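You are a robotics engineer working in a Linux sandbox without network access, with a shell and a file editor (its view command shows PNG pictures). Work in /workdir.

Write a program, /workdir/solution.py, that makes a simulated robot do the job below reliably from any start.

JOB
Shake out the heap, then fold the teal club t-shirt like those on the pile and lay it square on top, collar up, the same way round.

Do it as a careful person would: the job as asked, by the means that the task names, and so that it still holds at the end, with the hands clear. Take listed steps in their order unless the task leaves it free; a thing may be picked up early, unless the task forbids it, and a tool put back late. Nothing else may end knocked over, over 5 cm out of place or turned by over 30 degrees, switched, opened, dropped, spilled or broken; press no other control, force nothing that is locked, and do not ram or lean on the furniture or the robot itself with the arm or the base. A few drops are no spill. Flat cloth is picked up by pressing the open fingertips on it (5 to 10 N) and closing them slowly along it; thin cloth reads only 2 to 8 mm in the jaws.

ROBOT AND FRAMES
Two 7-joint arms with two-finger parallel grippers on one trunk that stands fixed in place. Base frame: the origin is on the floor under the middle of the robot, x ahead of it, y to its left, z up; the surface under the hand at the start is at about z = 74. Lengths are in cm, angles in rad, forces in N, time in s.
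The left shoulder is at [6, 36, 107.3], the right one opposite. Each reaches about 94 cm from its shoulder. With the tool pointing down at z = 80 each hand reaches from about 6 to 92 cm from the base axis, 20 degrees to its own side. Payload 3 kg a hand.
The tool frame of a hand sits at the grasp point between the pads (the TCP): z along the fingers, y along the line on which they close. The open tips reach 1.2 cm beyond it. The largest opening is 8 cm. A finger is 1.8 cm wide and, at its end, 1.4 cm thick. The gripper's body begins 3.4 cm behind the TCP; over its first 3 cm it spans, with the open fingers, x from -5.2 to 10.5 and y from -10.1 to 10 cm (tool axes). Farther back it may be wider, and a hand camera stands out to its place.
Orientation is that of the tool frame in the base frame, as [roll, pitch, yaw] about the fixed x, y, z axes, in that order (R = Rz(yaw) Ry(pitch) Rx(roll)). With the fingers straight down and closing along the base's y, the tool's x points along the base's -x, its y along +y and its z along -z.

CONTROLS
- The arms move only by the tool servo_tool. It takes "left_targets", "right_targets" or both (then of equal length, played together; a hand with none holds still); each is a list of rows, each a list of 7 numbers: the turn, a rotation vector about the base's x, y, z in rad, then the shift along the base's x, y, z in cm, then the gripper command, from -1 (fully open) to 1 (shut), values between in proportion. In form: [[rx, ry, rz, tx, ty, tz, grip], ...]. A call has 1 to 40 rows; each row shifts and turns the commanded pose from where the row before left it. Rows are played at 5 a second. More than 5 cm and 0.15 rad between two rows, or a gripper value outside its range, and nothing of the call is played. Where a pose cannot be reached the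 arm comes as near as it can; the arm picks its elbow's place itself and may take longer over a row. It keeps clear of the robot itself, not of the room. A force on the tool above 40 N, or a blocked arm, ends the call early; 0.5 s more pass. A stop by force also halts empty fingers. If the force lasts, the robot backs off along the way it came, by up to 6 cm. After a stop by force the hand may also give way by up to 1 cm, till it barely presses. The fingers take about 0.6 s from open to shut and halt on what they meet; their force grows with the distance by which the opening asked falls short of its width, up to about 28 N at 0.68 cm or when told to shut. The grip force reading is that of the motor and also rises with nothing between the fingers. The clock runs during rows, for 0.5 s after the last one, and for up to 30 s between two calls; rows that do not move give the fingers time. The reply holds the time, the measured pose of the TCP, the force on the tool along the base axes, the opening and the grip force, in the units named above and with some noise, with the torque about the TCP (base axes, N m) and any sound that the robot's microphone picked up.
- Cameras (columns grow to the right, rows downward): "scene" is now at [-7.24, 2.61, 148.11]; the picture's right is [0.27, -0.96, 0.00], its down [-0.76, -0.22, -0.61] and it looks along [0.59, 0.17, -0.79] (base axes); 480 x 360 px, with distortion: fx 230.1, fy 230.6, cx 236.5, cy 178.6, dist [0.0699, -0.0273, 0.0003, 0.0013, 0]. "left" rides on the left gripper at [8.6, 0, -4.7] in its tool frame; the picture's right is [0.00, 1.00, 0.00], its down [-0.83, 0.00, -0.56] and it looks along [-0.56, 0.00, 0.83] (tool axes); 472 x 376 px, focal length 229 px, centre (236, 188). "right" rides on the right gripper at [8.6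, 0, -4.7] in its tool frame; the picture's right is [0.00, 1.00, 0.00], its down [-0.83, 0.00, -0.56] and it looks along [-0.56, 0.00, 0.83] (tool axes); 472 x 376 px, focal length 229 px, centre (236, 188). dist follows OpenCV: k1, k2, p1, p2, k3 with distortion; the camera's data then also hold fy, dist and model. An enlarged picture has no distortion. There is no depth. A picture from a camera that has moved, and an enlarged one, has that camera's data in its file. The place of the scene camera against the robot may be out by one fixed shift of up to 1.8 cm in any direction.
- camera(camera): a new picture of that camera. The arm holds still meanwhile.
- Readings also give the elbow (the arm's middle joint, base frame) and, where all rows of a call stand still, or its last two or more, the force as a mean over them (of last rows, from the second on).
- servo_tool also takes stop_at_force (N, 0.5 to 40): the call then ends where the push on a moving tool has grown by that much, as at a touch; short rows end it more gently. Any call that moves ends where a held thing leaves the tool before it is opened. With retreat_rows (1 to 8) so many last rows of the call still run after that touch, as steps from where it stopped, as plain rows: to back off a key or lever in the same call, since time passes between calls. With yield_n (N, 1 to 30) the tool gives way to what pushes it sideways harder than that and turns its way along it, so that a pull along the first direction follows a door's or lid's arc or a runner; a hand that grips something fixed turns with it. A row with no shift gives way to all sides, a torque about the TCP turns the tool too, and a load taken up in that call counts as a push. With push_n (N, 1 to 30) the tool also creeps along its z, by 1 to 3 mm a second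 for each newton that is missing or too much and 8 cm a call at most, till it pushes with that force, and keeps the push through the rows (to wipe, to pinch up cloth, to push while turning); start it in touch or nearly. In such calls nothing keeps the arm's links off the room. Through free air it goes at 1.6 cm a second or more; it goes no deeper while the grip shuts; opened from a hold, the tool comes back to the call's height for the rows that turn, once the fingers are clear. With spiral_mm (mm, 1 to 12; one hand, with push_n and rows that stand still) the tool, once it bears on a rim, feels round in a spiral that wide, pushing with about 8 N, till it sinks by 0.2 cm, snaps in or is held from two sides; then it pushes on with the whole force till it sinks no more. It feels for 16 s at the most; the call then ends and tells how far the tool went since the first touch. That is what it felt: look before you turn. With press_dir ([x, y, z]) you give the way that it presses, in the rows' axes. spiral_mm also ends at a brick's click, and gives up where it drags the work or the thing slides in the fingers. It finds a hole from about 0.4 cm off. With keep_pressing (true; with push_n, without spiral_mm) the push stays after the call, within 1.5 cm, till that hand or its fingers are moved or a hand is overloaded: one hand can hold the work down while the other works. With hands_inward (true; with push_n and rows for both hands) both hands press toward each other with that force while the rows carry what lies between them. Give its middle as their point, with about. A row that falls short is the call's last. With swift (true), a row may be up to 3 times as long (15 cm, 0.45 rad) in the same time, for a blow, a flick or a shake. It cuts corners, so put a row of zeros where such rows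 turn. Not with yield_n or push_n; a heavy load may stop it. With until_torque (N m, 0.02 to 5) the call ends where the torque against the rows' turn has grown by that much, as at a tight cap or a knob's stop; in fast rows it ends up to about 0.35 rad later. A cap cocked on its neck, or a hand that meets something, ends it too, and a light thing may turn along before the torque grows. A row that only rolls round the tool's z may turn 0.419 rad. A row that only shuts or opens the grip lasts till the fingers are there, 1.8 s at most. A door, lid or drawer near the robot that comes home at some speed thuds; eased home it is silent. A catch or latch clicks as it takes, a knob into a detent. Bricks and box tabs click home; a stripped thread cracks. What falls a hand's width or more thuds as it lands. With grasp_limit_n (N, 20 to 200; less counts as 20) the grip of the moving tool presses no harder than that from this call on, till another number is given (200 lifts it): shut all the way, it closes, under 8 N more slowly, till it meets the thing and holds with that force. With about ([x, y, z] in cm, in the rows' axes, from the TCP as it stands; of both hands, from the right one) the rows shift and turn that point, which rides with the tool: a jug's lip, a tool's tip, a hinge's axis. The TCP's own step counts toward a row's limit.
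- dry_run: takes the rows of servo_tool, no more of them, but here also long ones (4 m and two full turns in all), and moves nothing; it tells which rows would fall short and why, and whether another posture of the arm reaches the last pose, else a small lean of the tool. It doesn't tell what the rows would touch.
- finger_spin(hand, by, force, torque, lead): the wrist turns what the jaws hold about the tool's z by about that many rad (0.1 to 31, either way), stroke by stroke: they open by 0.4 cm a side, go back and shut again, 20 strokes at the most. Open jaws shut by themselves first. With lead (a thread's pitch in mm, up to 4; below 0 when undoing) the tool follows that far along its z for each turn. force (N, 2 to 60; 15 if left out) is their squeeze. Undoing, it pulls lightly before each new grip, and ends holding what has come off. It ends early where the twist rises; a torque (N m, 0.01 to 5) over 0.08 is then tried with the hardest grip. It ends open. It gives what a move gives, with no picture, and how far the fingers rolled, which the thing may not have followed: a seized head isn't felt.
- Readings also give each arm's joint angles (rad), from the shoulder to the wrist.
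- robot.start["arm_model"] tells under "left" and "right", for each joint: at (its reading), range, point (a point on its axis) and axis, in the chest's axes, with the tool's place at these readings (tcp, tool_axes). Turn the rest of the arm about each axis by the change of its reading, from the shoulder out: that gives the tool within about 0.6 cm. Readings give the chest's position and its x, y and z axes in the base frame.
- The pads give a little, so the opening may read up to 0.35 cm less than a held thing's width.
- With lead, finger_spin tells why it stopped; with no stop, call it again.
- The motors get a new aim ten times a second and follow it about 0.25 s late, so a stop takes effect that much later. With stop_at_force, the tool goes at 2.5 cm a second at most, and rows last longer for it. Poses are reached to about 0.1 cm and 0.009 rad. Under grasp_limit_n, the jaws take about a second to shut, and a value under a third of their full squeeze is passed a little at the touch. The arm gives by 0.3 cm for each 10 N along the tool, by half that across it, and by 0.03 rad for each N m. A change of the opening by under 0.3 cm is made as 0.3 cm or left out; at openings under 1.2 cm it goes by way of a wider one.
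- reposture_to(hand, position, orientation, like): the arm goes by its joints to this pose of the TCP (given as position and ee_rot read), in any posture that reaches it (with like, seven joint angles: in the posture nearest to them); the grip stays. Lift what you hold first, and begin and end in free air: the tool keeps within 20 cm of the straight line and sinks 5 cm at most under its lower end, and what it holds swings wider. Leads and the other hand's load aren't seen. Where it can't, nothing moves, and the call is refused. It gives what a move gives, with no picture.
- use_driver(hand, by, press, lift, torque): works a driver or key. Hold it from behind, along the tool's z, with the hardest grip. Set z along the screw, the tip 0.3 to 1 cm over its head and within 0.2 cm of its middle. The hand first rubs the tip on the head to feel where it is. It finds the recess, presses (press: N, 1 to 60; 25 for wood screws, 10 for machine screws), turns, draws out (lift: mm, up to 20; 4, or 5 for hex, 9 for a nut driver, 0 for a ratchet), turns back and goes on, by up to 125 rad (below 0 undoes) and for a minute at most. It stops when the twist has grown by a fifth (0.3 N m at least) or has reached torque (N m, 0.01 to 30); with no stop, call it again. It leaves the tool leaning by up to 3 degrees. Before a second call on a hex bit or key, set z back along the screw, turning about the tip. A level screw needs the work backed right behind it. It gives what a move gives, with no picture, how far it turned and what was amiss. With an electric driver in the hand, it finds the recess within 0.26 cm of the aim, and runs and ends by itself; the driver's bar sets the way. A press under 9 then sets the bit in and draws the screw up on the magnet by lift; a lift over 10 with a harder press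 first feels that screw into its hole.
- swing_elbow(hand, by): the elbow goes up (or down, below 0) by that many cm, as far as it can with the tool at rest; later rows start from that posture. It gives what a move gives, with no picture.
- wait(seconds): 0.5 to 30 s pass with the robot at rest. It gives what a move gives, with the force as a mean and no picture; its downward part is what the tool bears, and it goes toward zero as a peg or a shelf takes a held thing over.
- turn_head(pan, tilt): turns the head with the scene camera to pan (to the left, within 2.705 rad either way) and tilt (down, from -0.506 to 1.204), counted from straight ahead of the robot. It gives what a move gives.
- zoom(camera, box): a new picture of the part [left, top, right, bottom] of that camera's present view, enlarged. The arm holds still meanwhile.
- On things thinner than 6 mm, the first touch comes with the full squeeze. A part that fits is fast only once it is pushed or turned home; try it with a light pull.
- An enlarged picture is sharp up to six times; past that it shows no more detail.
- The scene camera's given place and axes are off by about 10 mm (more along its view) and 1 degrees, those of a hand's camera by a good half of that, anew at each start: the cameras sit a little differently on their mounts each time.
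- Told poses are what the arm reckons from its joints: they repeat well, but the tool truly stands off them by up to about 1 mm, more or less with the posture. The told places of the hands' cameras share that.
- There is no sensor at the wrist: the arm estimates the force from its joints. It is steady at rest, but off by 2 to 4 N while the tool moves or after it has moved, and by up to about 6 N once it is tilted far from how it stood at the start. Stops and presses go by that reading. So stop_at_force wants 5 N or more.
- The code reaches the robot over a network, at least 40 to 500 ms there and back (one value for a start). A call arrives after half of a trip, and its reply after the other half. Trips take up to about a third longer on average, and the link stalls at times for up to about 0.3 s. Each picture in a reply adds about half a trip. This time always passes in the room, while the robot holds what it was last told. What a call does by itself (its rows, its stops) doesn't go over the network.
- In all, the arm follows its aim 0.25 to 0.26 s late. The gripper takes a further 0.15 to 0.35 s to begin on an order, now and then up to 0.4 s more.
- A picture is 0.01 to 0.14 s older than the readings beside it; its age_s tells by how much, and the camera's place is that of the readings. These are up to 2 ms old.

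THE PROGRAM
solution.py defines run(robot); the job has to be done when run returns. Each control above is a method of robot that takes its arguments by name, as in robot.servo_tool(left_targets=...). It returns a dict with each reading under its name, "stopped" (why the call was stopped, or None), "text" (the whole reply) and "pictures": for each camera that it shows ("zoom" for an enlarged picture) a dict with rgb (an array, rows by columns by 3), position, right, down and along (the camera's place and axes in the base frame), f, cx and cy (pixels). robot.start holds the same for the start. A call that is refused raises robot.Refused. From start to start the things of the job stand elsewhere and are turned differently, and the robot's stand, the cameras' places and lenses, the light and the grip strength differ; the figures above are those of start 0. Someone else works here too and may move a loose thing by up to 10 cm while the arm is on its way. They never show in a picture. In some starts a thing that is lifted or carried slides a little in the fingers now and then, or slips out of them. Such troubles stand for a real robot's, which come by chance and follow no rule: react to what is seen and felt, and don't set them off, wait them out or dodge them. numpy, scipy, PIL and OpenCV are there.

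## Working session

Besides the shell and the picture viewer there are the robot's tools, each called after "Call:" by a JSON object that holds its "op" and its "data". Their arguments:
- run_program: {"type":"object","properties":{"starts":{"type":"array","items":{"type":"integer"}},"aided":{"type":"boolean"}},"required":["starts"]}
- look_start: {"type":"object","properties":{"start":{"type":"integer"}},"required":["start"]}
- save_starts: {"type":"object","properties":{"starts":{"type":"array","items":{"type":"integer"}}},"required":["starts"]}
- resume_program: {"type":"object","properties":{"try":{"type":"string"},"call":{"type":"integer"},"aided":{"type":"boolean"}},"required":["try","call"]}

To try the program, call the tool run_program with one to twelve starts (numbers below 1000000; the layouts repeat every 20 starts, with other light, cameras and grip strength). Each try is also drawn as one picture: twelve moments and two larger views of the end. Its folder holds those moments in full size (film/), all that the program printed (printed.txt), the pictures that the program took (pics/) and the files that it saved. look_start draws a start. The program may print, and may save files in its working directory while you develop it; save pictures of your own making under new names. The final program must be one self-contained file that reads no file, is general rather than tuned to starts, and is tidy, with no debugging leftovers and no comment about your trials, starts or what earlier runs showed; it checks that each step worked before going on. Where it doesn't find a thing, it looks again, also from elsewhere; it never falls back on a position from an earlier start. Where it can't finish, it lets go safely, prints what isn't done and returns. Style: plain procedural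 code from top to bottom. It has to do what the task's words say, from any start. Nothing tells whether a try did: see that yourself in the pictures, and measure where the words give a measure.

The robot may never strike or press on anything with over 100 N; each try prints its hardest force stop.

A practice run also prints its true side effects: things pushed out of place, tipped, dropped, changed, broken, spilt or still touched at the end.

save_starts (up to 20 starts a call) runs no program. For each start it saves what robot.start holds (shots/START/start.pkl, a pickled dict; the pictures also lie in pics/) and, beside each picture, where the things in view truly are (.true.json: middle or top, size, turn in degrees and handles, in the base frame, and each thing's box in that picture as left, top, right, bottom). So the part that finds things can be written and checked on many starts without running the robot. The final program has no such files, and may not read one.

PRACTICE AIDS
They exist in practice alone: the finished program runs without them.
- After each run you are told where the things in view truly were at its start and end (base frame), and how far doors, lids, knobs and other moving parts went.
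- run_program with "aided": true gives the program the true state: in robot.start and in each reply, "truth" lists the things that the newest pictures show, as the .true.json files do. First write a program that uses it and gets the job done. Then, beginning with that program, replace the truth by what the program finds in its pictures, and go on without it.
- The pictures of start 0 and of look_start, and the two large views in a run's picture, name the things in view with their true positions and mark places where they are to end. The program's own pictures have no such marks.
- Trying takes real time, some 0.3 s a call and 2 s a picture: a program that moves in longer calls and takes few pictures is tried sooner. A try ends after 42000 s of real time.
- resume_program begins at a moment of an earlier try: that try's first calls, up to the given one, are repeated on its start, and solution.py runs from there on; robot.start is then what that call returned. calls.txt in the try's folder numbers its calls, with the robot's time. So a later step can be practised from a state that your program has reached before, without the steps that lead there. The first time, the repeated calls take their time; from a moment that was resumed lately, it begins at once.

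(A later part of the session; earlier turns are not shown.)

```bash
cd /workdir; wc dev/sol.py; sed -n 1,520p dev/sol.py
```

```text
 1158  6974 53467 dev/sol.py
"""Shake out a heaped t-shirt, fold it like those on the pile and lay it on top.

The shirt is hung from its lowest points till the hands hold one side of it, and laid flat with
its print up. Both side folds are made in one to and fro movement. Then it is lifted by its half
line, which folds it in two, and laid on the pile.

Lengths are in cm and angles in degrees. A hand's way point is
(x, y, z, yaw, lean toward +x, lean toward +y) in the base frame.
"""
from contextlib import suppress

import cv2
import numpy as np
from scipy.ndimage import map_coordinates
from scipy.optimize import minimize
from scipy.spatial.transform import Rotation

TABLE_Z = 74.0
HANDS = ("left", "right")
OTHER = {"left": "right", "right": "left"}
SIDE = {"left": 1, "right": -1}
INWARD = {"left": -90, "right": 90}     # yaw at which a hand's camera looks at the other hand
OPEN, HALF_OPEN, AJAR, SHUT = -1.0, 0.0, 0.35, 1.0
LOOKOUT = {"left": (50, 18, 120, 0, -25, 0, OPEN), "right": (48, -30, 118, 0, -20, 0, OPEN)}
POSTURE = {"left": [0.15, 0, 0.18, 1.69, 0.14, 1.86, 0.34],         # joint angles at the lookouts
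           "right": [0.15, -0.2, 0, 1.97, 0.04, 1.72, 0.13]}
STANDBY = {"left": (55, 36, 108, -90, 0, 0), "right": (55, -28, 108, 90, 0, 0)}
ASIDE = (45, -50, 108, 45, 0, 0, OPEN)   # where the right hand makes room for the left
PUSH = 7                                # newtons with which the fingertips press on cloth
TWO_LAYERS, FOUR_LAYERS = 0.29, 0.45    # the least that the jaws read on a pinch of so many
ABREAST = 19.0                          # as near as the hands can work side by side
SHOULDER_Z = 107.3
REACH = (22.5, 70.5)                    # least and most from shoulder to wrist
ATTEMPTS, PATIENCE = 16, 2300           # no attempt is begun after so many, or so many seconds
NEAREST_X = 28.0                        # nearer than this the arms are too folded to work
GRIPPER = np.array([(x, y, z) for x in (-5.2, 10.5) for y in (-10, 10) for z in (-3.4, -7)])
OPEN_TIPS = np.array([(0, -5.4, 1.2), (0, 5.4, 1.2)])

# One side of the flat shirt's outline: (across from its middle, down from the top of the collar).
OUTLINE = np.array([(-7.5, 0), (0, 2.2), (7.5, 0), (20.4, 7), (36, 18.4), (28, 30.5), (23, 28),
                    (22.8, 44), (22.5, 69.5), (4, 69.5)])
UPPER, LOWER = OUTLINE[:8], OUTLINE[7:]
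SLEEVE_TIP, ARMPIT, HEM_CORNER = OUTLINE[[4, 6, 8]]
SLEEVE = np.array([(27, 11.8), *OUTLINE[4:7]])
LENGTH = HEM_CORNER[1]
SHOULDER_HOLD = np.array([19.5, 8.6])
STRIP_ROWS = (8, 17, 26, 35, 44, 53, 62)

SCALE = 4                               # pixels per cm in a plan view
PLAN = np.stack(np.meshgrid(110 - (np.arange(100 * SCALE) + 0.5) / SCALE,
                            70 - (np.arange(140 * SCALE) + 0.5) / SCALE, indexing="ij"), -1)

now = {}        # the latest readings
jaws = {}       # the latest grip command of each hand
table = {}      # its outline, the wall at its left, and the corner, yaw and axes of the work place
pile = {}       # centre, yaw, axes, size, height and looks of the top shirt of the pile
camera_shift = np.zeros(3)      # what is to be added to the told place of the right camera


class Lost(Exception):
    """A step did not work: the shirt has to be looked at anew."""


# ---------------------------------------------------------------- geometry

def heading(degrees):
    return np.array([np.cos(np.radians(degrees)), np.sin(np.radians(degrees))])


def bearing(vector):
    return np.degrees(np.arctan2(vector[1], vector[0]))


def unit(vector):
    return vector / np.linalg.norm(vector)


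def on_table(ahead, left):
    """Base x, y of a place given from the near left corner of the work place."""
    return table["corner"] + ahead * table["ahead"] + left * table["left"]


def table_coordinates(points):
    return (points - table["corner"]) @ np.array([table["ahead"], table["left"]]).T


def on_shirt(pose, points):
    """Base x, y of points of a flat shirt. At a pose of yaw 0 its collar is to the left."""
    return pose[:2] + np.asarray(points) @ np.array([heading(pose[2]), heading(pose[2] - 90)])


def shirt_coordinates(pose, points):
    return (points - pose[:2]) @ np.array([heading(pose[2]), heading(pose[2] - 90)]).T


def put_pile(centre, yaw):
    pile.update(centre=centre, yaw=yaw, ahead=heading(yaw), left=heading(yaw + 90))


def pile_coordinates(points):
    return (points - pile["centre"]) @ np.array([pile["ahead"], pile["left"]]).T


def beyond_pile(points):
    """How far outside the edges of the pile the points lie."""
    return (abs(pile_coordinates(points)) - [pile["length"] / 2, pile["width"] / 2]).max(-1)


def pile_corners(margin):
    along, across = pile["length"] / 2 + margin, pile["width"] / 2 + margin
    return np.array([pile["centre"] + i * along * pile["ahead"] + j * across * pile["left"]
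                     for i, j in ((1, 1), (1, -1), (-1, -1), (-1, 1))])


def free_width():
    """The width of the table between the wall at its left edge and the pile."""
    return -table_coordinates(pile_corners(0))[:, 1].max()


# ---------------------------------------------------------------- moving

def act(control, **arguments):
    reply = control(**arguments)
    now.update(reply)
    if (now.get('t') or 0) > T_LIMIT: raise RuntimeError('time limit')  #D
    return reply


def position(hand):
    return np.array(now[hand + "_position"], float)


def holds(hand):
    return jaws[hand] == SHUT and 0.06 < now[hand + "_width"] < 2


def check_hold(hands):
    if not all(map(holds, hands)):
        raise Lost("the shirt slipped from a hand")


def orientation(yaw, lean_x, lean_y):
    lean = Rotation.from_rotvec([lean_y, -lean_x, 0], degrees=True)
    return lean * Rotation.from_euler("xyz", [180, 0, 180 + yaw], degrees=True)


def whereabouts(hand):
    """The way point at which the hand stands, with a yaw in the range that its wrist has."""
    turn = Rotation.from_euler("xyz", now[hand + "_ee_rot"])
    tool = turn.apply([0, 0, 1])
    lean = np.degrees(np.arccos(np.clip(-tool[2], -1, 1))) * heading(bearing(tool))
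    upright = Rotation.from_rotvec([-lean[1], lean[0], 0], degrees=True) * turn
    lowest = -180 - 45 * SIDE[hand]
    yaw = (bearing(upright.apply([-1, 0, 0])) - lowest) % 360 + lowest
    return np.array([*position(hand), yaw, *lean])


def raised(hand, by):
    return whereabouts(hand) + [0, 0, by, 0, 0, 0]


def outward(hand, point):
    """The level vector from the arm's shoulder to a point."""
    return np.array(point[:2]) - [6, 36 * SIDE[hand]]


def arm_length(hand, point):
    """How far from the shoulder the wrist is at a way point."""
    tool = orientation(*point[3:6]).apply([0, 0, 1])
    offset = np.array([*outward(hand, point), point[2] - SHOULDER_Z]) - 20.7 * tool
    return np.hypot(offset @ tool, np.linalg.norm(np.cross(offset, tool)) - 8.8)


def allowed(hand, point):
    """A way point brought within the arm's reach, and clear of the wall, the table and the pile."""
    point = np.array(point[:6], float)
    while arm_length(hand, point) > REACH[1]:
        point[:2] -= 0.3 * unit(outward(hand, point))
    while arm_length(hand, point) < REACH[0]:
        point[0] += 0.3
    corners, tips = (point[:3] + orientation(*point[3:]).apply(part) for part in (GRIPPER, OPEN_TIPS))
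    rise = max(TABLE_Z + 0.5 - corners[:, 2].min(), 0)
    if pile:
        parts = np.vstack([corners, tips])
        rise = (pile["z"] + 1 - parts[beyond_pile(parts[:, :2]) < 2, 2]).max(initial=rise)
    point[2] += rise
    if table:
        normal, distance = table["wall"]
        point[:2] -= max((corners[:, :2] @ normal).max() + 1 - distance, 0) * normal
    return point


def carrying(hand, x, y, z):
    """A way point with the tool leaning outward as far as height and reach call for."""
    out = outward(hand, (x, y))
    lean = np.clip((z - 110) * 1.2, 0, 70) + np.clip((np.linalg.norm(out) - 65) * 1.2, 0, 25)
    return (x, y, z, INWARD[hand], *(lean * unit(out)))


def play(robot, rows, **options):
    """Play the rows of one or both hands, up to where something stops them."""
    for first in range(0, len(next(iter(rows.values()))), 40):
        targets = {hand + "_targets": part[first:first + 40] for hand, part in rows.items()}
        stopped = act(robot.servo_tool, **targets, **options)["stopped"]
        if stopped and "blocked" in stopped:
            raise Lost("an arm was blocked")
        if stopped:
            return


def move(robot, paths, step=9.0, **options):
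    """Lead the hands together through their way points, at most `step` cm a row, and tell
    whether they arrived.

    A seventh number in a way point is a new grip command. A way point that is given
    twice makes a row at rest.
    """
    swift = step > 5
    last = {hand: whereabouts(hand) for hand in paths}
    rows = {hand: [] for hand in paths}
    for index in range(max(map(len, paths.values()))):
        points = {hand: path[min(index, len(path) - 1)] for hand, path in paths.items()}
        goals = {hand: allowed(hand, point) for hand, point in points.items()}
        changes = np.array([goals[hand] - last[hand] for hand in paths])
        shift = np.linalg.norm(changes[:, :3], axis=1).max()
        turn = (abs(changes[:, 3]) + np.linalg.norm(changes[:, 4:], axis=1)).max()
        count = int(np.ceil(max(1, shift / step, turn / (18 if swift else 8))))
        for hand, point in points.items():
            if len(point) > 6:
                jaws[hand] = point[6]
            track = np.linspace(last[hand], goals[hand], count + 1)
            for start, end in zip(track, track[1:]):
                turn = (orientation(*end[3:]) * orientation(*start[3:]).inv()).as_rotvec()
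                rows[hand].append([*turn.tolist(), *(end - start)[:3].tolist(), float(jaws[hand])])
        last = goals
    play(robot, rows, **options, **({"swift": True} if swift else {}))
    if not options and any(np.linalg.norm(position(h) - last[h][:3]) > 1.5 for h in paths): note('SHORT', {h[0]: (position(h).round().tolist(), last[h][:3].round().tolist()) for h in paths}, now['stopped'] or '', [f.name for f in traceback.extract_stack()[-3:-1]])  #D
    return all(np.linalg.norm(position(hand) - last[hand][:3]) < 1.5 for hand in paths)


def shake(robot, hands):
    strokes = [-14, 0, 14, 0] * 2
    play(robot, {hand: [[0, 0, 0, 0, 0, z, jaws[hand]] for z in strokes] for hand in hands},
         swift=True)
    check_hold(hands)


def set_grip(robot, hands, grip):
    jaws.update({hand: grip for hand in hands})
    play(robot, {hand: [[0, 0, 0, 0, 0, 0, grip]] for hand in hands})


def reposture(robot, hand):
    """Go to the lookout by the joints. This brings back an elbow that has drifted, which on the
    left would meet the wall."""
    place, turn = LOOKOUT[hand][:3], orientation(*LOOKOUT[hand][3:6])
    try:
        act(robot.reposture_to, hand=hand, position=list(place),
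            orientation=turn.as_euler("xyz").tolist(), like=POSTURE[hand])
    except robot.Refused:
        note('refused')  #D
        move(robot, {hand: [LOOKOUT[hand]]})


def withdraw(robot, hands):
    """Let go, and take the hands up to where they can look at the table."""
    if any(jaws[hand] == SHUT for hand in hands):
        set_grip(robot, hands, HALF_OPEN)
    paths = {}
    for hand in hands:
        x, y, z, yaw = whereabouts(hand)[:4]
        clear = (max(x, 45), np.clip(y, -45, 35), max(z + 8, 102), yaw, 0, 0, OPEN)
        paths[hand] = [raised(hand, 3), raised(hand, 8), clear] + [LOOKOUT[hand]] * (hand == "right")
    move(robot, paths)
    for hand in hands:
        if hand == "left" or abs(now[hand + "_joint angles"][0] - POSTURE[hand][0]) > 0.4:
            reposture(robot, hand)


def pinch(robot, places, opening=5, press=True, level=TABLE_Z):
    """Press the open fingertips on the cloth at (x, y, yaw, lean x, lean y) and close them.
    Without `press` they close as they come down, for a tip that lies between them."""
    grip, paths = 1 - opening / 4, {}
    for hand, (x, y, *angles) in places.items():
        x, y, z = [x, y, level] + orientation(*angles).apply([0, 0, -1.9 if press else -2.4])
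        paths[hand] = [(x, y, z + above, *angles, grip) for above in (9, 9, 3, 0.7, 0)]
        if np.linalg.norm(allowed(hand, paths[hand][-1])[:2] - paths[hand][-1][:2]) > 2.5:
            note('pinch out of reach', hand, np.round(places[hand], 1))  #D
            return False
    if not move(robot, paths):
        return False
    if press:
        play(robot, {hand: [[0, 0, 0, 0, 0, 0, grip]] * 4 for hand in places}, push_n=PUSH)
    pressed = [(position(h)[2].round(2).item(), now[h + '_ft_force'][2]) for h in places]; t = now['t']  #D
    closing = [grip] * 2 + np.linspace(grip, SHUT, 6).tolist()
    jaws.update({hand: SHUT for hand in places})
    play(robot, {hand: [[0, 0, 0, 0, 0, 0, g] for g in closing] for hand in places}, push_n=PUSH)
    if now["stopped"]:
        set_grip(robot, places, SHUT)
    note('pinch', traceback.extract_stack()[-2].name, {h[0]: (position(h).round(1).tolist(), now[h + '_width']) for h in places}, pressed, round(now['t'] - t, 1), now['stopped'] or '')  #D
    return all(map(holds, places))


def pinch_layers(robot, places, opening, least):
    """Pinch till the jaws of both hands read at least so much; tell whether they do."""
    for attempt in range(3):
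        if attempt:
            set_grip(robot, HANDS, 1 - opening / 4)
        if pinch(robot, places, opening) and min(now[hand + "_width"] for hand in HANDS) >= least:
            return True
    return False


def line(gap, span):
    """How the hands hold a line of the shirt that runs from the wall toward the pile:
    for each its place to the left, its yaw and its lean to the left."""
    left = (90, 0) if whereabouts("left")[3] > 0 else (-90, 25)
    return {"left": (-gap, table["yaw"] + left[0], left[1]),
            "right": (-gap - span, table["yaw"] + 90, -10)}


def station(hold, hand, ahead, height, lean):
    left, yaw, lean_left = hold[hand]
    return (*on_table(ahead, left), TABLE_Z + height, yaw, lean, lean_left)


def carry(robot, hold, stations, step=8):
    """Carry the held line through stations of (ahead, height, lean), or pairs of such."""
    pairs = [np.broadcast_to(both, (2, 3)) for both in stations]
    paths = {hand: [station(hold, hand, *pair[index]) for pair in pairs]
             for index, hand in enumerate(HANDS)}
    arrived = move(robot, paths, step)
    check_hold(HANDS)
    if not arrived:
        raise Lost("the arms were held up")


# ---------------------------------------------------------------- seeing

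def photo(robot, camera):
    return act(robot.camera, camera=camera)["pictures"][camera]


def project(picture, points):
    """The columns and the rows at which 3-D points show in a picture."""
    rays = points - np.asarray(picture["position"])
    depth = np.maximum(rays @ np.asarray(picture["along"]), 1e-3)
    u, v = rays @ np.asarray(picture["right"]) / depth, rays @ np.asarray(picture["down"]) / depth
    if picture.get("dist") is not None:
        square = np.minimum(u * u + v * v, 2.5)
        stretch = 1 + picture["dist"][0] * square + picture["dist"][1] * square ** 2
        u, v = u * stretch, v * stretch
    return picture["f"] * u + picture["cx"], picture.get("fy", picture["f"]) * v + picture["cy"]


def sample(picture, points):
    """The picture's colours at an array of 3-D points, and which of them are in view."""
    u, v = np.float32(project(picture, points))
    rgb = np.asarray(picture["rgb"], np.float32)
    seen = (u > 0) & (u < rgb.shape[1] - 1) & (v > 0) & (v < rgb.shape[0] - 1)
    return cv2.remap(rgb, u, v, cv2.INTER_LINEAR), seen


def at_height(points, z):
    return np.concatenate([points, np.full_like(points[..., :1], z)], -1)


def plan_view(picture, z):
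    """The picture redrawn as seen from straight above, true to scale at height z."""
    return sample(picture, at_height(PLAN, z))[0]


def to_pixels(points):
    return ((np.array([110, 70]) - points) * SCALE - 0.5)[..., ::-1]


def polygon_mask(points):
    corners = np.round(to_pixels(np.asarray(points)) * 8).astype(np.int32)
    return cv2.fillPoly(np.zeros(PLAN.shape[:2], np.uint8), [corners], 1, shift=3)


def morph(mask, operation, size):
    pixels = int(size * SCALE) | 1
    disc = cv2.getStructuringElement(cv2.MORPH_ELLIPSE, (pixels, pixels))
    return cv2.morphologyEx(mask.astype(np.uint8), operation, disc)


def teal(rgb):
    red, green, blue = cv2.GaussianBlur(rgb, (0, 0), 0.8).transpose(2, 0, 1)
    return ((green - red) / (green + red + 10) > 0.07) & ((blue - green) / (green + blue + 10) < 0.08)


def blobs(mask):
    """The separate pieces of a mask with their holes filled, the largest first."""
    outlines = cv2.findContours(mask.astype(np.uint8), cv2.RETR_EXTERNAL, cv2.CHAIN_APPROX_NONE)[0]
    outlines = sorted(outlines, key=cv2.contourArea, reverse=True)
    return [cv2.drawContours(np.zeros(mask.shape, np.uint8), [outline], 0, 1, -1)
            for outline in outlines if cv2.contourArea(outline) > 20 * SCALE ** 2]


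def area(mask):
    return np.count_nonzero(mask) / SCALE ** 2


def printed(rgb, mask):
    """The light print inside the outline of a shirt."""
    inside = morph(mask, cv2.MORPH_ERODE, 2) > 0
    return inside & ~teal(rgb) & (rgb[..., 0] > np.median(rgb[..., 0][mask > 0]) + 25)


def rectangle(mask):
    """The smallest rectangle round a mask: centre, two axes and its size along them."""
    centre, size, angle = cv2.minAreaRect(PLAN[mask > 0].astype(np.float32))
    return np.array(centre), np.array([heading(angle), heading(angle + 90)]), np.array(size)


def find_table(pictures):
    """Find the near and the left edge of the table top, which is warmer in colour than the room:
    its yaw, and how far they are from the base."""
    ahead, left = np.arange(5, 95, 0.5), np.arange(-50, 80, 0.5)
    yaws, nears, sides = np.arange(-15, 15.1, 1.0), [], []
    for yaw in yaws:
        points = ahead[:, None, None] * heading(yaw) + left[None, :, None] * heading(yaw + 90)
        near = side = 0
        for picture in pictures:
            rgb, seen = sample(picture, at_height(points, TABLE_Z))
            warm = (rgb[..., 0] - rgb[..., 2]) / (rgb[..., 0] + rgb[..., 2] + 30)
            warm[~seen | teal(rgb)] = np.nan
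            near = near + np.nansum(np.clip(warm[3:] - warm[:-3], -0.1, 0.15)[:70], 1)
            side = side + np.nansum(np.clip(warm[:, :-3] - warm[:, 3:], -0.05, 0.1), 0)
        nears.append(np.convolve(near, [1, 2, 1], "same"))
        sides.append(np.convolve(side * (left[:-3] > 30), [1, 2, 1], "same"))
    best = np.argmax(np.max(nears, 1) + 3 * np.max(sides, 1))
    return yaws[best], ahead[nears[best].argmax()] + 0.75, left[sides[best].argmax()] + 0.75


def lay_out(table_yaw, near, side):
    """Lay out the work place as near to the robot as the table and the arms allow."""
    forward, normal = heading(table_yaw), heading(table_yaw + 90)
    outline = [(near + a) * forward + (side + b) * normal
               for a, b in ((0, 1), (78, 1), (78, -118), (0, -118))]
    ends = [np.maximum((near + 3) * forward + (side - b) * normal, [NEAREST_X, -np.inf])
            for b in (0, 72)]
    yaw = bearing(ends[0] - ends[1]) - 90
    to_wall = side - (ends[0] + 18 * heading(yaw)) @ normal
    table.update(mask=polygon_mask(outline), wall=(normal, side), yaw=yaw, ahead=heading(yaw),
                 left=heading(yaw + 90), corner=ends[0] + to_wall * heading(yaw + 90))
    note('table', table_yaw, outline[0].round(1), 'work', round(yaw, 1), table['corner'].round(1))  #D


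def pile_patch(picture, yaw, z, margin):
    """The red of a rectangle round the pile's centre, in which the print stands out."""
    ahead, left = (np.arange(-half * SCALE, half * SCALE) / SCALE
                   for half in np.round([pile["length"] / 2, pile["width"] / 2]) + margin)
    points = ahead[:, None, None] * heading(yaw) + left[None, :, None] * heading(yaw + 90)
    return sample(picture, at_height(pile["centre"] + points, z))[0][..., 0].copy()


def find_pile(picture, z):
    """Find the top shirt of the pile: a teal rectangle with the print toward its folded end."""
    rgb = plan_view(picture, z)
    solid = sum(blobs(teal(rgb)), np.zeros(PLAN.shape[:2], np.uint8))
    for core in blobs(morph(solid, cv2.MORPH_OPEN, 12)):
        mask = morph(solid & morph(core, cv2.MORPH_DILATE, 6), cv2.MORPH_OPEN, 1)
        centre, axes, size = rectangle(mask)
        motif = printed(rgb, mask)
        if area(mask) > max(500, 0.85 * size.prod()) and area(motif) > 30:
            ahead = axes[size.argmax()]
            put_pile(centre, bearing(ahead * np.sign((centre - PLAN[motif].mean(0)) @ ahead)))
            pile.update(z=z, length=size.max(), width=size.min(),
                        below_print=size.max() / 2 + pile_coordinates(PLAN[motif].mean(0))[0])
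            pile.update(looks=pile_patch(picture, pile["yaw"], z, -2))
            return True
    return False


def find_top_shirt(picture, z):
    """The centre and the yaw of the folded shirt that lies on top of the pile, by its print."""
    fits = []
    for yaw in pile["yaw"] + np.arange(-30, 31):
        scores = cv2.matchTemplate(pile_patch(picture, yaw, z, 10), pile["looks"], cv2.TM_CCOEFF_NORMED)
        ahead, left = np.array(np.unravel_index(scores.argmax(), scores.shape)) / SCALE - 12
        centre = pile["centre"] + ahead * heading(yaw) + left * heading(yaw + 90)
        fits.append((scores.max(), centre, yaw))
    score, centre, yaw = max(fits, key=lambda fit: fit[0])
    note('top shirt', round(float(score), 2), pile_coordinates(centre).round(1), round(yaw - pile['yaw']))  #D
    show('pile', plan_view(picture, z), pile_corners(0), centre)  #D
    if score < 0.5:
        raise Lost("no print shows on the pile")
    return centre, yaw


def find_collar(picture, z):
    """How far to the right of the pile's middle the collar on top lies, by the dark arc of its seam."""
    pose = np.array([*(pile["centre"] + pile["length"] / 2 * pile["ahead"]), pile["yaw"] - 90])
    spokes = heading(np.arange(20, 161, 2.5)).T
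    arcs = np.array([(across, down, radius) for across in np.arange(-7, 7, 0.125)
                     for down in np.arange(-2, 5, 0.125) for radius in (7.5, 8, 8.5, 9)])
    seams = arcs[:, None, :2] + np.c_[arcs[:, 2], np.full(len(arcs), 8)][:, None] * spokes
    inner, seam, outer = (
        np.log(sample(picture, at_height(on_shirt(pose, seams + off * spokes), z))[0].sum(-1) + 10)
        for off in (-0.4, 0, 0.4))
    darkness = np.clip(np.minimum(inner, outer) - seam, -0.05, 0.05).mean(1)
    note('collar', arcs[darkness.argmax()], round(float(darkness.max() - np.median(darkness)), 3))  #D
    return arcs[darkness.argmax(), 0]


def pile_height(first, second):
    """The height at which two pictures of the pile from different places agree."""
    points = PLAN[polygon_mask(pile_corners(-2)) > 0][None, ::3]
    heights = np.arange(TABLE_Z, TABLE_Z + 16, 0.2)
    agreement = [np.corrcoef([sample(picture, at_height(points, z))[0][0, :, 0]
                              for picture in (first, second)])[0, 1] for z in heights]
    return heights[np.argmax(agreement)]


def find_shirt(picture, z=TABLE_Z + 0.5):
    """The outline of the shirt where it lies on the table beside the pile."""
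    rgb, eye, corners = plan_view(picture, z), np.asarray(picture["position"]), pile_corners(1.5)
    shadow = [eye[:2] + (corners - eye[:2]) * (eye[2] - z) / (eye[2] - level)
```

```bash
cd /workdir; sed -n 520,860p dev/sol.py
```

```text
    shadow = [eye[:2] + (corners - eye[:2]) * (eye[2] - z) / (eye[2] - level)
              for level in (TABLE_Z, pile["z"])]
    hidden = polygon_mask(cv2.convexHull(np.vstack(shadow).astype(np.float32))[:, 0])
    beside = (table["mask"] > 0) & (hidden == 0) & (pile_coordinates(PLAN)[..., 1] > 0)
    mask = morph(teal(rgb) & beside, cv2.MORPH_OPEN, 0.7)
    pieces = blobs(morph(mask, cv2.MORPH_CLOSE, 1))
    if not pieces:
        raise Lost("the shirt is not in sight")
    globals()['rgb'] = rgb  #D
    return pieces[0]


def hanging_length(picture, top):
    """How far the shirt hangs down from this place."""
    drop, across = np.arange(0, top[2] - TABLE_Z, 1 / SCALE), np.arange(18, -18, -1 / SCALE)
    points = top - drop[:, None, None] * [0, 0, 1] + across[None, :, None] * [0, 1, 0]
    pieces = blobs(morph(teal(sample(picture, points)[0]), cv2.MORPH_CLOSE, 1.5))
    if not pieces:
        raise Lost("nothing hangs from the hand")
    rows = min((np.nonzero(piece)[0] for piece in pieces[:2]), key=np.mean)
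    return rows.max() / SCALE


def depth_map(mask):
    """For each pixel, how far inside the outline it lies; below 0 outside."""
    inside, outside = (cv2.distanceTransform(part, cv2.DIST_L2, 5) for part in (mask, 1 - mask))
    return (inside - outside + 0.5 - mask) / SCALE


def probes(corners):
    """Points on and just inside a part of the shirt's outline, and how far inside they are."""
    points, depths = [], []
    for start, end in zip(corners, corners[1:]):
        along = unit(end - start)
        for distance in np.arange(1.5, np.linalg.norm(end - start) - 1, 2):
            for depth in (0, 1.2):
                points.append(start + distance * along + depth * np.array([-along[1], along[0]]))
                depths.append(depth)
    return np.array(points), np.array(depths)


def look_up(depth, places):
    columns, rows = np.moveaxis(to_pixels(places), -1, 0)
    return map_coordinates(depth, [rows, columns], order=1, mode="nearest")


def mismatch(depth, places, wanted):
    return np.minimum(abs(look_up(depth, places) - wanted), 3).mean(-1)


def refine(depth, corners, pose):
    """The pose near this one that best fits a part of the outline, and its mean error."""
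    points, wanted = probes(corners)
    fit = minimize(lambda trial: mismatch(depth, on_shirt(trial, points), wanted), pose,
                   method="Nelder-Mead", options={"initial_simplex": pose + 2 * np.eye(4, 3),
                                                  "xatol": 0.05, "fatol": 0.005})
    return fit.x, fit.fun


def match(depth, corners, yaws, clearance=0):
    """Search the table for a part of the shirt's outline, at least so far from the pile."""
    points, wanted = probes(corners)
    places = PLAN[::6, ::6][depth[::6, ::6] > -3]
    barred = 3 * (beyond_pile(places) < clearance)
    fits = []
    for yaw in yaws:
        turned = on_shirt(np.array([0, 0, yaw]), points)
        origins = places - turned.mean(0)
        errors = mismatch(depth, origins[:, None] + turned, wanted) + barred
        fits.append((errors.min(), *origins[errors.argmin()], yaw))
    return min((refine(depth, corners, np.array(fit[1:])) for fit in sorted(fits)[:4]),
               key=lambda fit: fit[1])


def find_hem(depth, pose):
    """The pose of the flat shirt's lower part, which may have swung toward the robot about the
    armpit, and its error."""
    swung = [np.array([0, 0, pose[2] - angle]) for angle in (0, 25)]
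    starts = [turn + [*(on_shirt(pose, ARMPIT) - on_shirt(turn, ARMPIT)), 0] for turn in swung]
    return min((refine(depth, LOWER, start) for start in starts), key=lambda fit: fit[1])


def corner_of(mask, direction):
    """The point of an outline that sticks out most in a direction, and the way inward from it."""
    disc = cv2.getStructuringElement(cv2.MORPH_ELLIPSE, (14 * SCALE + 1,) * 2).astype(np.float32)
    bluntness = cv2.filter2D(mask.astype(np.float32), -1, disc / disc.sum())
    points = PLAN[mask > 0]
    tip = points[np.argmax(points @ direction - 35 * bluntness[mask > 0])]
    return tip, unit(points[np.linalg.norm(points - tip, axis=1) < 6].mean(0) - tip)


def find_hold(mask, by_shoulder):
    """Where to pick the shirt up: in its middle, or where a laid out shirt has its far shoulder."""
    depth = depth_map(mask)
    if by_shoulder:
        merit = 20 * np.minimum(depth, 3) - abs(table_coordinates(PLAN) - [45, -17]) @ [1, 3]
    else:
        merit = depth - 0.1 * abs(PLAN[..., 1] - 5)
    return PLAN.reshape(-1, 2)[merit.argmax()]


def find_sleeve(mask):
    """The tip of what looks most like a sleeve on the far side, and the way inward from it.
    Beside the pile, where it is hard to pinch, it has to look clearly more like one."""
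    depth, fits = depth_map(mask), []
    for side, yaws in ((1, range(-70, 61, 8)), (-1, range(130, 261, 8))):
        for clearance in (0, 11):
            pose, error = match(depth, (SLEEVE * [side, 1])[::side], yaws, clearance)
            tip, inside = on_shirt(pose, np.array([SLEEVE_TIP, SLEEVE_TIP + [-6, 1]]) * [side, 1])
            fits.append((error + 0.2 * (beyond_pile(tip) < 7), tip, unit(inside - tip)))
    return min(fits, key=lambda fit: fit[0])[1:]


def hem_lies_far(picture):
    """Whether the laid down shirt ends in a straight edge as wide as its hem."""
    ahead = table_coordinates(PLAN[find_shirt(picture) > 0])[:, 0]
    show('scene', rgb)  #D
    note('far', ahead.max().round(), np.count_nonzero(ahead > ahead.max() - 12) / SCALE ** 2 / 12)  #D
    return ahead.max() > 33 and area(ahead > ahead.max() - 12) > 12 * 33


def find_strip(picture):
    """Measure the shirt with its sides folded in: its pose, its length, its near and far edge
    at STRIP_ROWS, and the place of its print."""
    z = TABLE_Z + 1.2
    rgb, mask = plan_view(picture, z), find_shirt(picture, z)
    centre, axes, size = rectangle(mask)
    up = axes[size.argmax()] * np.sign(axes[size.argmax()][1])
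    pose = np.array([*(centre + up * size.max() / 2), bearing(up) - 90])
    across, down = np.moveaxis(shirt_coordinates(pose, PLAN), -1, 0)
    cuts = [across[(mask > 0) & (abs(down - row) < 2)] for row in STRIP_ROWS]
    motif = printed(rgb, mask)
    show('strip', rgb)  #D
    if min(map(len, cuts)) == 0 or area(motif) < 30:
        raise Lost("the sides did not fold")
    edges = np.array([(cut.min(), cut.max()) for cut in cuts])
    return pose, size.max(), edges, (across[motif].mean(), down[motif].mean())


# ---------------------------------------------------------------- shaking out

def look_down(robot, place, z, yaw=0):
    """A picture from the right hand, above a place at height z."""
    move(robot, {"right": [(*(place + 2 * heading(yaw)), z + 37, yaw, *(-20 * heading(yaw)), OPEN)]})
    picture = photo(robot, "right")
    return {**picture, "position": picture["position"] + camera_shift}


def close_up(robot, picture, point):
    """An enlarged picture of what lies round a point of the right hand's present picture."""
    size = np.array(np.shape(picture["rgb"])[1::-1])
    middle = np.clip(project(picture, point), size / 5, size * 4 / 5)
    box = np.ravel([middle - size / 5, middle + size / 5]).astype(int).tolist()
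    enlarged = act(robot.zoom, camera="right", box=box)["pictures"]["zoom"]
    return {**enlarged, "position": picture["position"]}


def feel_pile(robot):
    """Touch the top of the pile lightly and note its height; tell whether it was met."""
    above = (*pile["centre"], pile["z"] + 3.8, pile["yaw"], 0, 0)
    move(robot, {"right": [np.add(above, [0, 0, 4, 0, 0, 0]), above, above]}, step=5)
    play(robot, {"right": [[0, 0, 0, 0, 0, -0.07, OPEN]] * 70}, stop_at_force=6)
    met, top = bool(now["stopped"]), position("right")[2] - OPEN_TIPS[0, 2]
    note('DONE feel' if VERBOSE else 'feel', round(pile['z'], 1), round(top, 2), now['right_ft_force'], now['stopped'])  #D
    move(robot, {"right": [raised("right", 25)]})
    if met:
        camera_shift[2] = top - pile["z"]
        pile["z"] = top
    return met


def measure_pile(robot, place):
    """Look for the pile from above a place, and measure it; tell whether that worked."""
    z, camera_shift[:] = TABLE_Z + 4, 0
    if not find_pile(look_down(robot, place, z + 3), z):
        return False
    aside, turned, above = (look_down(robot, pile["centre"] + [0, offset], z, yaw)
                            for offset, yaw in ((18, 0), (0, 180), (0, 0)))
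    z = pile_height(aside, above)
    if not find_pile(above, z):
        return False
    # With the hand turned round, the camera errs the opposite way.
    shift = (find_top_shirt(turned, z)[0] - pile["centre"]) / 2
    if np.linalg.norm(shift) > 2.2:
        return False
    camera_shift[:2] = shift
    put_pile(pile["centre"] + shift, pile["yaw"])
    return feel_pile(robot)


def survey(robot):
    """Measure the table and the pile with the hand cameras."""
    move(robot, {hand: [LOOKOUT[hand]] for hand in HANDS})
    lay_out(*find_table([photo(robot, hand) for hand in HANDS]))
    places = [(46, -32), (50, -50), (50, -12), (66, -32)] * 2
    if not any(measure_pile(robot, place) for place in places):
        raise Lost("the pile was not found")
    note('pile', {k: np.round(v, 1).tolist() for k, v in pile.items() if k not in ('ahead', 'left', 'looks')}, 'free', round(free_width(), 1))  #D
    pickle.dump((table, pile, camera_shift), open('state.pkl', 'wb'))  #D
    act(robot.turn_head, pan=0.1, tilt=0.5)


def overview(robot):
    if np.linalg.norm(position("left") - LOOKOUT["left"][:3]) > 1:
        move(robot, {"left": [LOOKOUT["left"]]})
    return photo(robot, "left")


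def grab_from_table(robot, spread):
    """Close the jaws on the shirt, on a heap lower and lower, till they hold it; tell with
    which hand."""
    for index, height in enumerate((7, 4, 0, 0, 0) if spread < 650 else (0, 0, 0)):
        mask = find_shirt(overview(robot), TABLE_Z + 0.8 * height)
        x, y = find_hold(mask, by_shoulder=spread > 1400 and index == 0)
        show('heap', rgb, (x, y))  #D
        hand = "right" if y < 19 and np.linalg.norm(outward("right", (x, y))) < 72 else "left"
        yaw = -60 * SIDE[hand]
        move(robot, {OTHER[hand]: [STANDBY[OTHER[hand]]],
                     hand: [(x, y - 15 * (hand == "right"), 105, yaw, 0, 0, OPEN)]})
        if height:
            down = (x, y, TABLE_Z + height, yaw, 0, 0)
            move(robot, {hand: [(x, y, 96, yaw, 0, 0), down, down] + [(*down, SHUT)] * 5})
        else:
            pinch(robot, {hand: (x, y, yaw, 0, 0)}, opening=7)
        if holds(hand):
            return hand
        withdraw(robot, [hand])
    raise Lost("the shirt could not be gripped")


def grab_from_pile(robot):
    """Take the shirt off the pile with the right hand, by a shoulder or else by its chest."""
    move(robot, {"left": [STANDBY["left"]]})
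    for ahead, left in ((pile["length"] / 2 - 7, pile["width"] / 2 - 5), (4, 3)):
        x, y = pile["centre"] + ahead * pile["ahead"] + left * pile["left"]
        if pinch(robot, {"right": (x, y, 80, 0, 0)}, opening=6, level=pile["z"] + 1):
            lifted = carrying("right", x, y + 6, pile["z"] + 35)
            move(robot, {"right": [raised("right", 6), lifted]}, step=5)
            return
    raise Lost("the shirt was found neither on the table nor on the pile")


def pick_up(robot):
    """Take the shirt from wherever it lies by one of its ends; tell which hand holds that."""
    try:
        spread = area(find_shirt(overview(robot)))
    except Lost:
        spread = 0
    note('spread', spread)  #D
    if spread > 100:
        hand = grab_from_table(robot, spread)
    else:
        hand = "right"
        grab_from_pile(robot)
    take_lowest(robot, hand)
    return OTHER[hand]


def hang(robot, hand):
    """Let the shirt hang from this hand alone, shake it, and tell how long it hangs."""
    other = OTHER[hand]
    top = carrying(hand, *((55, 3) if hand == "left" else (47, 15)), 161)
    halfway = carrying(hand, 55, 10 * SIDE[hand], 112)
    if jaws[other] == SHUT:
        beside = carrying(other, 55, 20 * SIDE[other], 114)
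        move(robot, {hand: [halfway], other: [beside] + [(*beside, OPEN)] * 3}, step=8)
        move(robot, {hand: [top], other: [STANDBY[other]]}, step=8)
    else:
        move(robot, {hand: [halfway, top], other: [STANDBY[other]]}, step=8)
    shake(robot, [hand])
    swinging = [hanging_length(photo(robot, "scene"), position(hand)) for _ in range(4)]
    note('   swing', swinging)  #D
    return np.clip(np.mean(swinging), 38, 77)


def trail(robot, hand, length):
    """Draw the hanging shirt's lowest part over the table, so that its tip lies straight."""
    z, other = TABLE_Z + length, OTHER[hand]
    start, end = ((52, -10), (56, 33)) if hand == "left" else ((47, 18), (49, -26))
    closer = (52, 19 * SIDE[other] + 4, 106, INWARD[other], 0, 0, OPEN)
    move(robot, {hand: [carrying(hand, *start, min(z + 10, 157)), carrying(hand, *end, z - 22)],
                 other: [STANDBY[other], closer]}, step=7)
    check_hold([hand])


def take_tip(robot, hand):
    """Pinch the end of the shirt that points to this hand's side."""
    for inset in (2.5, 4):
        mask = find_shirt(photo(robot, hand))
        tip, inward = corner_of(mask, np.array([0, SIDE[hand]]))
        yaw = INWARD[hand] + np.clip(bearing(inward) - INWARD[hand], -40, 40)
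        x, y = tip + inset * inward
        show('tip', rgb, tip, (x, y))  #D
        if pinch(robot, {hand: (x, y, yaw, 0, 0)}, opening=6, press=False):
            return
        move(robot, {hand: [(*raised(hand, 8), OPEN),
                            (x, y + 15 * SIDE[hand], 106, INWARD[hand], 0, 0)]})
    raise Lost("the tip of the shirt could not be pinched")


def take_lowest(robot, hand):
    """Hang the shirt from one hand and take its lowest point with the other; tell how far apart
    the two holds are."""
    length = hang(robot, hand)
    note('hang', hand, length, 'true', truly(hand))  #D
    trail(robot, hand, length)
    take_tip(robot, OTHER[hand])
    return length


def stretch(robot, gap, guess):
    """Lift the shirt between both hands, draw it taut and shake it; tell how it is held."""
    hold = line(gap, guess - 6)
    between = {hand: (58, 8 + 0.3 * guess * SIDE[hand], 112, hold[hand][1], 0, 0) for hand in HANDS}
    move(robot, {hand: [between[hand], station(hold, hand, 36, 64, 35)] for hand in HANDS}, step=8)
    for _ in range(2):
        check_hold(HANDS)
        slack = np.array(now["left_ft_force"])
        move(robot, {"right": [station(line(gap, guess + 12), "right", 36, 64, 35)]},
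             step=1, stop_at_force=5)
        note('stretch', round(guess, 1), '->', np.linalg.norm(position("left") - position("right")).round(1), (now['left_ft_force'] - slack).round(1), now['right_ft_force'])  #D
        if (slack - now["left_ft_force"] + now["right_ft_force"])[1] > 2.5:
            break
    hold = line(gap, np.linalg.norm(position("left") - position("right")) - 2.5)
    carry(robot, hold, [(36, 64, 35)])
    shake(robot, HANDS)
    note('   holds', truly('left'), truly('right'))  #D
    return hold


def pinch_corner(robot, hand, tip, inward):
    place = tip + 4 * inward
    out = outward(hand, place)
    lean = np.clip((np.linalg.norm(out) - 76) * 4, 0, 15)
    return pinch(robot, {hand: (*place, bearing(-inward), *(-lean * inward))}, opening=4.5)


def take_hem_corner(robot):
    """Move the right hand from its sleeve to the hem corner on its side."""
    for _ in range(2):
        withdraw(robot, ["right"])
```

```bash
cd /workdir; sed -n 860,1160p dev/sol.py; cp dev/final_030.py solution.py
```

```text
        withdraw(robot, ["right"])
        move(robot, {"right": [(60, -8, *LOOKOUT["right"][2:])]})
        mask = find_shirt(photo(robot, "right"))
        tip, inward = corner_of(mask, heading(table["yaw"] - 35))
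        show('hem', rgb, tip)  #D
        if pinch_corner(robot, "right", tip, inward):
            return
    raise Lost("the hem corner could not be pinched")


def take_sleeve(robot):
    """Pinch a sleeve of the lying shirt with the left hand."""
    for _ in range(2):
        mask = find_shirt(overview(robot))
        tip, inward = find_sleeve(mask)
        show('sleeve', rgb, tip)  #D
        if tip[1] < 0:
            move(robot, {"right": [ASIDE]})
        if pinch_corner(robot, "left", tip, inward):
            return
        withdraw(robot, ["left"])
    raise Lost("the sleeve could not be pinched")


def take_shoulder(robot):
    """Move the left hand to the far shoulder, if that lies spread out on the same side of the
    shirt as the hem corner in the right hand."""
    for opening in (5, 7):
        withdraw(robot, ["left"])
        mask = find_shirt(overview(robot))
        pose, error = match(depth_map(mask), UPPER, range(-70, -9, 5))
        hem = np.linalg.norm(on_shirt(pose, HEM_CORNER) - position("right")[:2])
        show('diagonal', rgb, on_shirt(pose, probes(UPPER)[0]), position('right')[:2])  #D
        note('diagonal', round(error, 2), round(hem, 1), pose.round())  #D
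        if error + hem / 50 > 1.1 or hem > 20 or not holds("right"):
            return False
        if pinch(robot, {"left": (*on_shirt(pose, SHOULDER_HOLD), pose[2] + 90, 0, 0)}, opening):
            return True
    raise Lost("the shoulder could not be pinched")


def take_side(robot, hand):
    """Bring the hands to a shoulder and the hem corner below it, from a hold anywhere.

    What hangs lowest from a sleeve is the opposite hem corner, or else the other sleeve. Laid
    down by a sleeve and that hem corner, the shirt shows its other shoulder spread out.
    """
    span = take_lowest(robot, hand)
    for rounds_left in (3, 2, 1, 0):
        carry(robot, stretch(robot, 10, span), [(51, 53, 40), (4, 11, -22)], step=7)
        # Ease the pull, or the cloth springs back when one hand lets go.
        move(robot, {"right": [whereabouts("right") + [0, 3, 0, 0, 0, 0]]})
        if rounds_left and hem_lies_far(photo(robot, "scene")):
            take_hem_corner(robot)
            span = 76
        elif take_shoulder(robot):
            return stretch(robot, collar_gap() + SHOULDER_HOLD[1], 62)
        elif rounds_left:
            move(robot, {"right": [(*on_table(5, 8 - free_width()), 84, 90, -20, -15)]})
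            withdraw(robot, ["right"])
            take_sleeve(robot)
            span = take_lowest(robot, "left")
    raise Lost("the shirt did not hang out")


def collar_gap():
    """How far from the wall the collar of the laid out shirt is to be."""
    room = free_width() - LENGTH
    return max(room / 2, room - 3)


def lay_flat(robot, hold):
    """Swing the hanging shirt out and draw it over the table toward the robot."""
    carry(robot, hold, [(62, 62, 55), (30, 31, 10), (0.5, 4.5, -22)])
    withdraw(robot, HANDS)


def take_line(robot, upper, lower, ends, least=0):
    """Pinch the flat shirt at two points of its far side and lift it; tell how it is held."""
    normal, distance = table["wall"]
    down = ends[0][1] + max(on_shirt(upper, ends[0]) @ normal + 7.5 - distance, 0)
    left, right = on_shirt(upper, (ends[0][0], down)), on_shirt(lower, ends[1])
    places = {"left": (*left, upper[2] + 90, 0, 0), "right": (*right, lower[2] + 90, 0, -10)}
    if not pinch_layers(robot, places, 5, least):
        raise Lost("the side could not be pinched")
    apart, unwrinkled = np.linalg.norm(left - right), ends[1][1] - down - 1.2
    hold = line(collar_gap() + down, np.clip(unwrinkled, apart + 0.5, apart + 3.5))
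    move(robot, {hand: [raised(hand, 6), station(hold, hand, 30, 30, 0),
                        station(hold, hand, 30, 60, 20)] for hand in HANDS}, step=7)
    check_hold(HANDS)
    return hold


def turn_print_up(robot):
    """Turn the laid out shirt over till it lies flat with its print up; tell the poses of its
    upper and its lower part, and the place of the print."""
    for tolerance in (1, 1.5, 1.5, 1.5):
        picture = overview(robot)
        mask = find_shirt(picture)
        depth, motif = depth_map(mask), printed(plan_view(picture, TABLE_Z + 0.5), mask)
        pose = match(depth, OUTLINE, range(-28, 29, 4))[0]
        upper, upper_error = refine(depth, UPPER, pose)
        lower, lower_error = find_hem(depth, pose)
        twist = abs(upper[2] - lower[2])
        show('flat', rgb, on_shirt(upper, probes(UPPER)[0]), on_shirt(lower, probes(LOWER)[0]))  #D
        note('flat', round(upper_error, 2), round(lower_error, 2), upper.round(1), lower.round(1), 'print', area(motif))  #D
        if upper_error > 1.1 or lower_error > 1.1 or twist > 40:
            break
        tucked = LENGTH - shirt_coordinates(upper, on_shirt(lower, HEM_CORNER))[1]
        flaws = upper_error / 0.7, lower_error / 0.3, twist / 16, tucked / 4
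        if max(flaws) < tolerance and area(motif) > 25:
            return upper, lower, PLAN[motif].mean(0)
        insets = HEM_CORNER - np.arange(2, 7, 0.5)[:, None]
        on_cloth = look_up(depth, on_shirt(lower, insets)) > 1.6
        hold = take_line(robot, upper, lower, (SHOULDER_HOLD, insets[on_cloth.argmax()]))
        shake(robot, HANDS)
        lay_flat(robot, hold)
    raise Lost("the shirt does not lie flat")


# ---------------------------------------------------------------- folding

def lay_folded(robot, hold, width):
    """Lay down a shirt that hangs from its far fold line: first its lower flap toward the robot,
    then the body back over it. The upper flap goes under the body by itself."""
    turn, fold = width + np.array([0.7, -1.8]), np.array([6.3, 3.5])

    def both(ahead, height, lean):
        return np.transpose(np.broadcast_arrays(ahead, height, [lean] * 2))

    carry(robot, hold, [both(29, turn + 25, 10)] * 4 + [both(-1, turn, -25)], step=3.5)
    carry(robot, hold, [both(5.8, turn - 2.8, -20), both(fold + 0.65 * width, 8, -20),
                        both(fold + width - 4, 4, -25)], step=3.5)
    carry(robot, hold, [both(fold + width - 1, 3, -27)] * 2, step=1.5)
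    set_grip(robot, HANDS, AJAR)
    move(robot, {hand: [station(hold, hand, far + 4, 3.5, -27)]
                 for hand, far in zip(HANDS, fold + width)}, step=2)
    withdraw(robot, HANDS)


def fold_sides(robot, upper, lower, motif):
    """Fold both sides under, to the width of the pile. Where the front has crept to the far side,
    the fold follows it along the shoulder, and the strip comes out wider unless laid narrower."""
    creep = shirt_coordinates(upper, motif)[0] - 1.5
    note('creep', creep)  #D
    half, follow = pile["width"] / 2, np.clip(creep, 0, 3)
    ends = (half - 0.4 + follow, 5.9 + follow / 2), (half - 1, LENGTH - 2)
    hold = take_line(robot, upper, lower, ends, TWO_LAYERS)
    lay_folded(robot, hold, pile["width"] - 0.6 - np.clip(0.4 * creep, -0.9, 0.5))


def abreast(centre, z, yaw, lean, splay):
    """Way points for two hands side by side that face along a yaw. Their fingers lean ahead,
    and by the splay toward each other."""
    sides = {hand: SIDE[hand] * heading(yaw + 90) for hand in HANDS}
    return {hand: (*(centre + (ABREAST / 2 + 0.3) * side), z, yaw + INWARD[hand],
                   *(lean * heading(yaw) - splay * side)) for hand, side in sides.items()}


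def move_abreast(robot, stations, step):
    points = [abreast(*entry) for entry in stations]
    return move(robot, {hand: [point[hand] for point in points] for hand in HANDS}, step)


def over_pile(back, height, lean, splay):
    """A station over the pile, counted from the middle of its collar edge."""
    centre = pile["centre"] + (pile["length"] / 2 - back) * pile["ahead"]
    return centre, pile["z"] + height, pile["yaw"], lean, splay


def aim_at_pile(robot):
    """Find the pile anew, as it may have been moved. A fresh fold bulges toward the robot and on
    the side of its outer flap, so the aim lies a little the other way."""
    centre, yaw = find_top_shirt(look_down(robot, pile["centre"], pile["z"]), pile["z"])
    put_pile(centre + 0.4 * heading(yaw) + 0.3 * heading(yaw - 90), yaw)


def take_half_line(robot):
    """Check the strip that the side folds left, and pinch all its layers at both ends of its
    half line."""
    move(robot, {"left": [(33, 36, 112, 0, 0, 0)], "right": [(50, -5, 114, 0, -20, 0)]})
    middle = on_table(19, -collar_gap() - LENGTH / 2 - 6)
    pose, length, edges, motif = find_strip(look_down(robot, middle, TABLE_Z + 4))
    excess, off_middle = edges[:, 1] - edges[:, 0] - pile["width"], motif[0] - edges[1:4].mean()
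    note('strip len', round(length, 1), 'near', table_coordinates(on_shirt(pose, np.c_[edges[:, 0], STRIP_ROWS]))[:, 0].round(1), 'excess', excess.round(1), 'off', round(off_middle, 1))  #D
    if excess.max() > 1 or excess.min() < -4.5 or abs(off_middle) > 2.5 or abs(length - LENGTH) > 6:
        raise Lost("the sides are not folded evenly")
    across, down = edges[len(edges) // 2].mean(), motif[1] + pile["below_print"] + 0.4
    left, right = on_shirt(pose, [(across - ABREAST / 2, down), (across + ABREAST / 2, down)])
    yaw = pose[2]
    cramped = np.clip((29.5 - np.linalg.norm(outward("left", left))) * 2.8, -8, 10)
    stretched = np.clip((np.linalg.norm(outward("right", right)) - 78) * 3, -6, 15)
    places = {"left": (*left, yaw, *(-cramped * heading(yaw))),
              "right": (*right, yaw + 180, *(stretched * heading(yaw)))}
    move(robot, {"right": [(*(right + [2, -12]), 95, yaw + 180, 0, 0)]})
    if not pinch_layers(robot, places, 7, FOUR_LAYERS):
        raise Lost("the half line could not be pinched")


def lay_on_pile(robot):
    """Lift the strip by its half line, turn its upper half away from the robot, and lay it on
    the pile from the collar to the fold. The splay keeps the hanging side folds from opening."""
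    left, right = position("left")[:2], position("right")[:2]
    middle, yaw = (left + right) / 2, bearing(right - left)
    lifting = [(middle + [1, -3], TABLE_Z + 20, yaw + 88, 20, 10),
               (middle + [6, -14], TABLE_Z + 36, yaw + 70, 25, 24),
               ((58, -10), pile["z"] + 41, 40, 20, 30),
               over_pile(8, 41, 30, 30), over_pile(-4, 40, 40, 30)]
    laying = [over_pile(-4, 40, 40, 30)] * 7 + [
        over_pile(-4, 36, 40, 30), over_pile(4, 31, 30, 30), over_pile(21, 14, 0, 20),
        over_pile(pile["length"] - 4, 4.5, -20, 8)]
    for stations, step in ((lifting, 4), (laying, 3)):
        arrived = move_abreast(robot, stations, step)
        check_hold(HANDS)
        if not arrived:
            raise Lost("the arms were held up")
    set_grip(robot, HANDS, AJAR)
    move_abreast(robot, [over_pile(pile["length"], height, -25, 8) for height in (5, 14)], step=3)
    move(robot, {"left": [(42, -15, 106, -70, 0, 0, OPEN)], "right": [ASIDE]})
    reposture(robot, "left")


def check_pile(robot):
    """See that the shirt lies square on the pile, no wider than that, with nothing sticking out
    and its collar in the middle. The more time is left to fold it again, the less is let pass."""
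    z, leeway = pile["z"] + 1.7, 0.5 * min(now["t"] / PATIENCE, 1)
    picture = look_down(robot, pile["centre"], pile["z"])
    centre, yaw = find_top_shirt(picture, z)
    mask = blobs(teal(plan_view(picture, z)) & (beyond_pile(PLAN) < 12))[0]
    ahead, left = pile_coordinates(PLAN[mask > 0]).T
    rows = np.arange(3 - pile["length"] / 2, pile["length"] / 2 - 5)
    cuts = [left[abs(ahead - row) < 0.5] for row in rows]
    sides = np.array([(cut.max(initial=0), -cut.min(initial=0)) for cut in cuts])
    bulge = sides - np.polyval(np.polyfit(rows, sides, 1), rows[:, None])
    placed(mask, centre, yaw, bulge.max(), sides.sum(1).max() - pile["width"])  #D
    if (abs(pile_coordinates(centre)) > [2.2, 3.2]).any() or abs(yaw - pile["yaw"]) > 5.5:
        raise Lost("the shirt does not lie square on the pile")
    if beyond_pile(PLAN[mask > 0]).max() > 1.9 + leeway or bulge.max() > 1.3:
        raise Lost("the shirt sticks out from the pile")
    if sides.sum(1).max() > pile["width"] + 2.1 + leeway:
        raise Lost("the shirt is wider than the pile")
    neck = at_height(pile["centre"] + 0.35 * pile["length"] * pile["ahead"], z)
    if not -2.2 < find_collar(close_up(robot, picture, neck), z) < 3:
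        raise Lost("the collar is not in the middle")


def set_down(robot):
    """After a mishap, part the hands, and put down what is held in the middle of the work place."""
    keeper = next((hand for hand in reversed(HANDS) if holds(hand)), None)
    set_grip(robot, [hand for hand in HANDS if hand != keeper], OPEN)
    paths = {}
    for hand in HANDS:
        x, y, z, yaw = whereabouts(hand)[:4]
        y = np.clip(y, 10, 35) if hand == "left" else np.clip(y, -40, -15)
        paths[hand] = [raised(hand, 8 * (z < 100)),
                       (np.clip(x, 45, 60), y, np.clip(z, 110, 125), yaw, 0, 0)]
    with suppress(Lost):
        move(robot, paths, step=5)
    reposture(robot, "left")
    if keeper:
        y = 8 + 5 * SIDE[keeper]
        move(robot, {OTHER[keeper]: [STANDBY[OTHER[keeper]]]})
        move(robot, {keeper: [carrying(keeper, 52, y, z) for z in (115, TABLE_Z + 12)]}, step=7)
        withdraw(robot, [keeper])
    withdraw(robot, ["right"])


def fold_shirt(robot):
    lay_flat(robot, take_side(robot, pick_up(robot)))
    fold_sides(robot, *turn_print_up(robot))
    aim_at_pile(robot)
    take_half_line(robot)
    lay_on_pile(robot)
    check_pile(robot)


def run(robot):
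    now.update(robot.start)
    jaws.update(left=OPEN, right=OPEN)
    try:
        survey(robot)
    except Lost as trouble:
        print(f"The shirt is not folded: {trouble}.")
        return
    for attempt in range(ATTEMPTS):
        try:
            fold_shirt(robot)
            note('DONE')  #D
            print("The shirt lies folded on the pile.")
            return
        except (Lost, robot.Refused) as trouble:
            note('LOST', trouble, 't', now['t'])  #D
            print(f"Attempt {attempt + 1} failed: {trouble}.")
        with suppress(Lost):
            set_down(robot)
        if now["t"] > PATIENCE:
            break
    set_grip(robot, HANDS, OPEN)
    print("The shirt does not lie neatly folded on the pile.")
```

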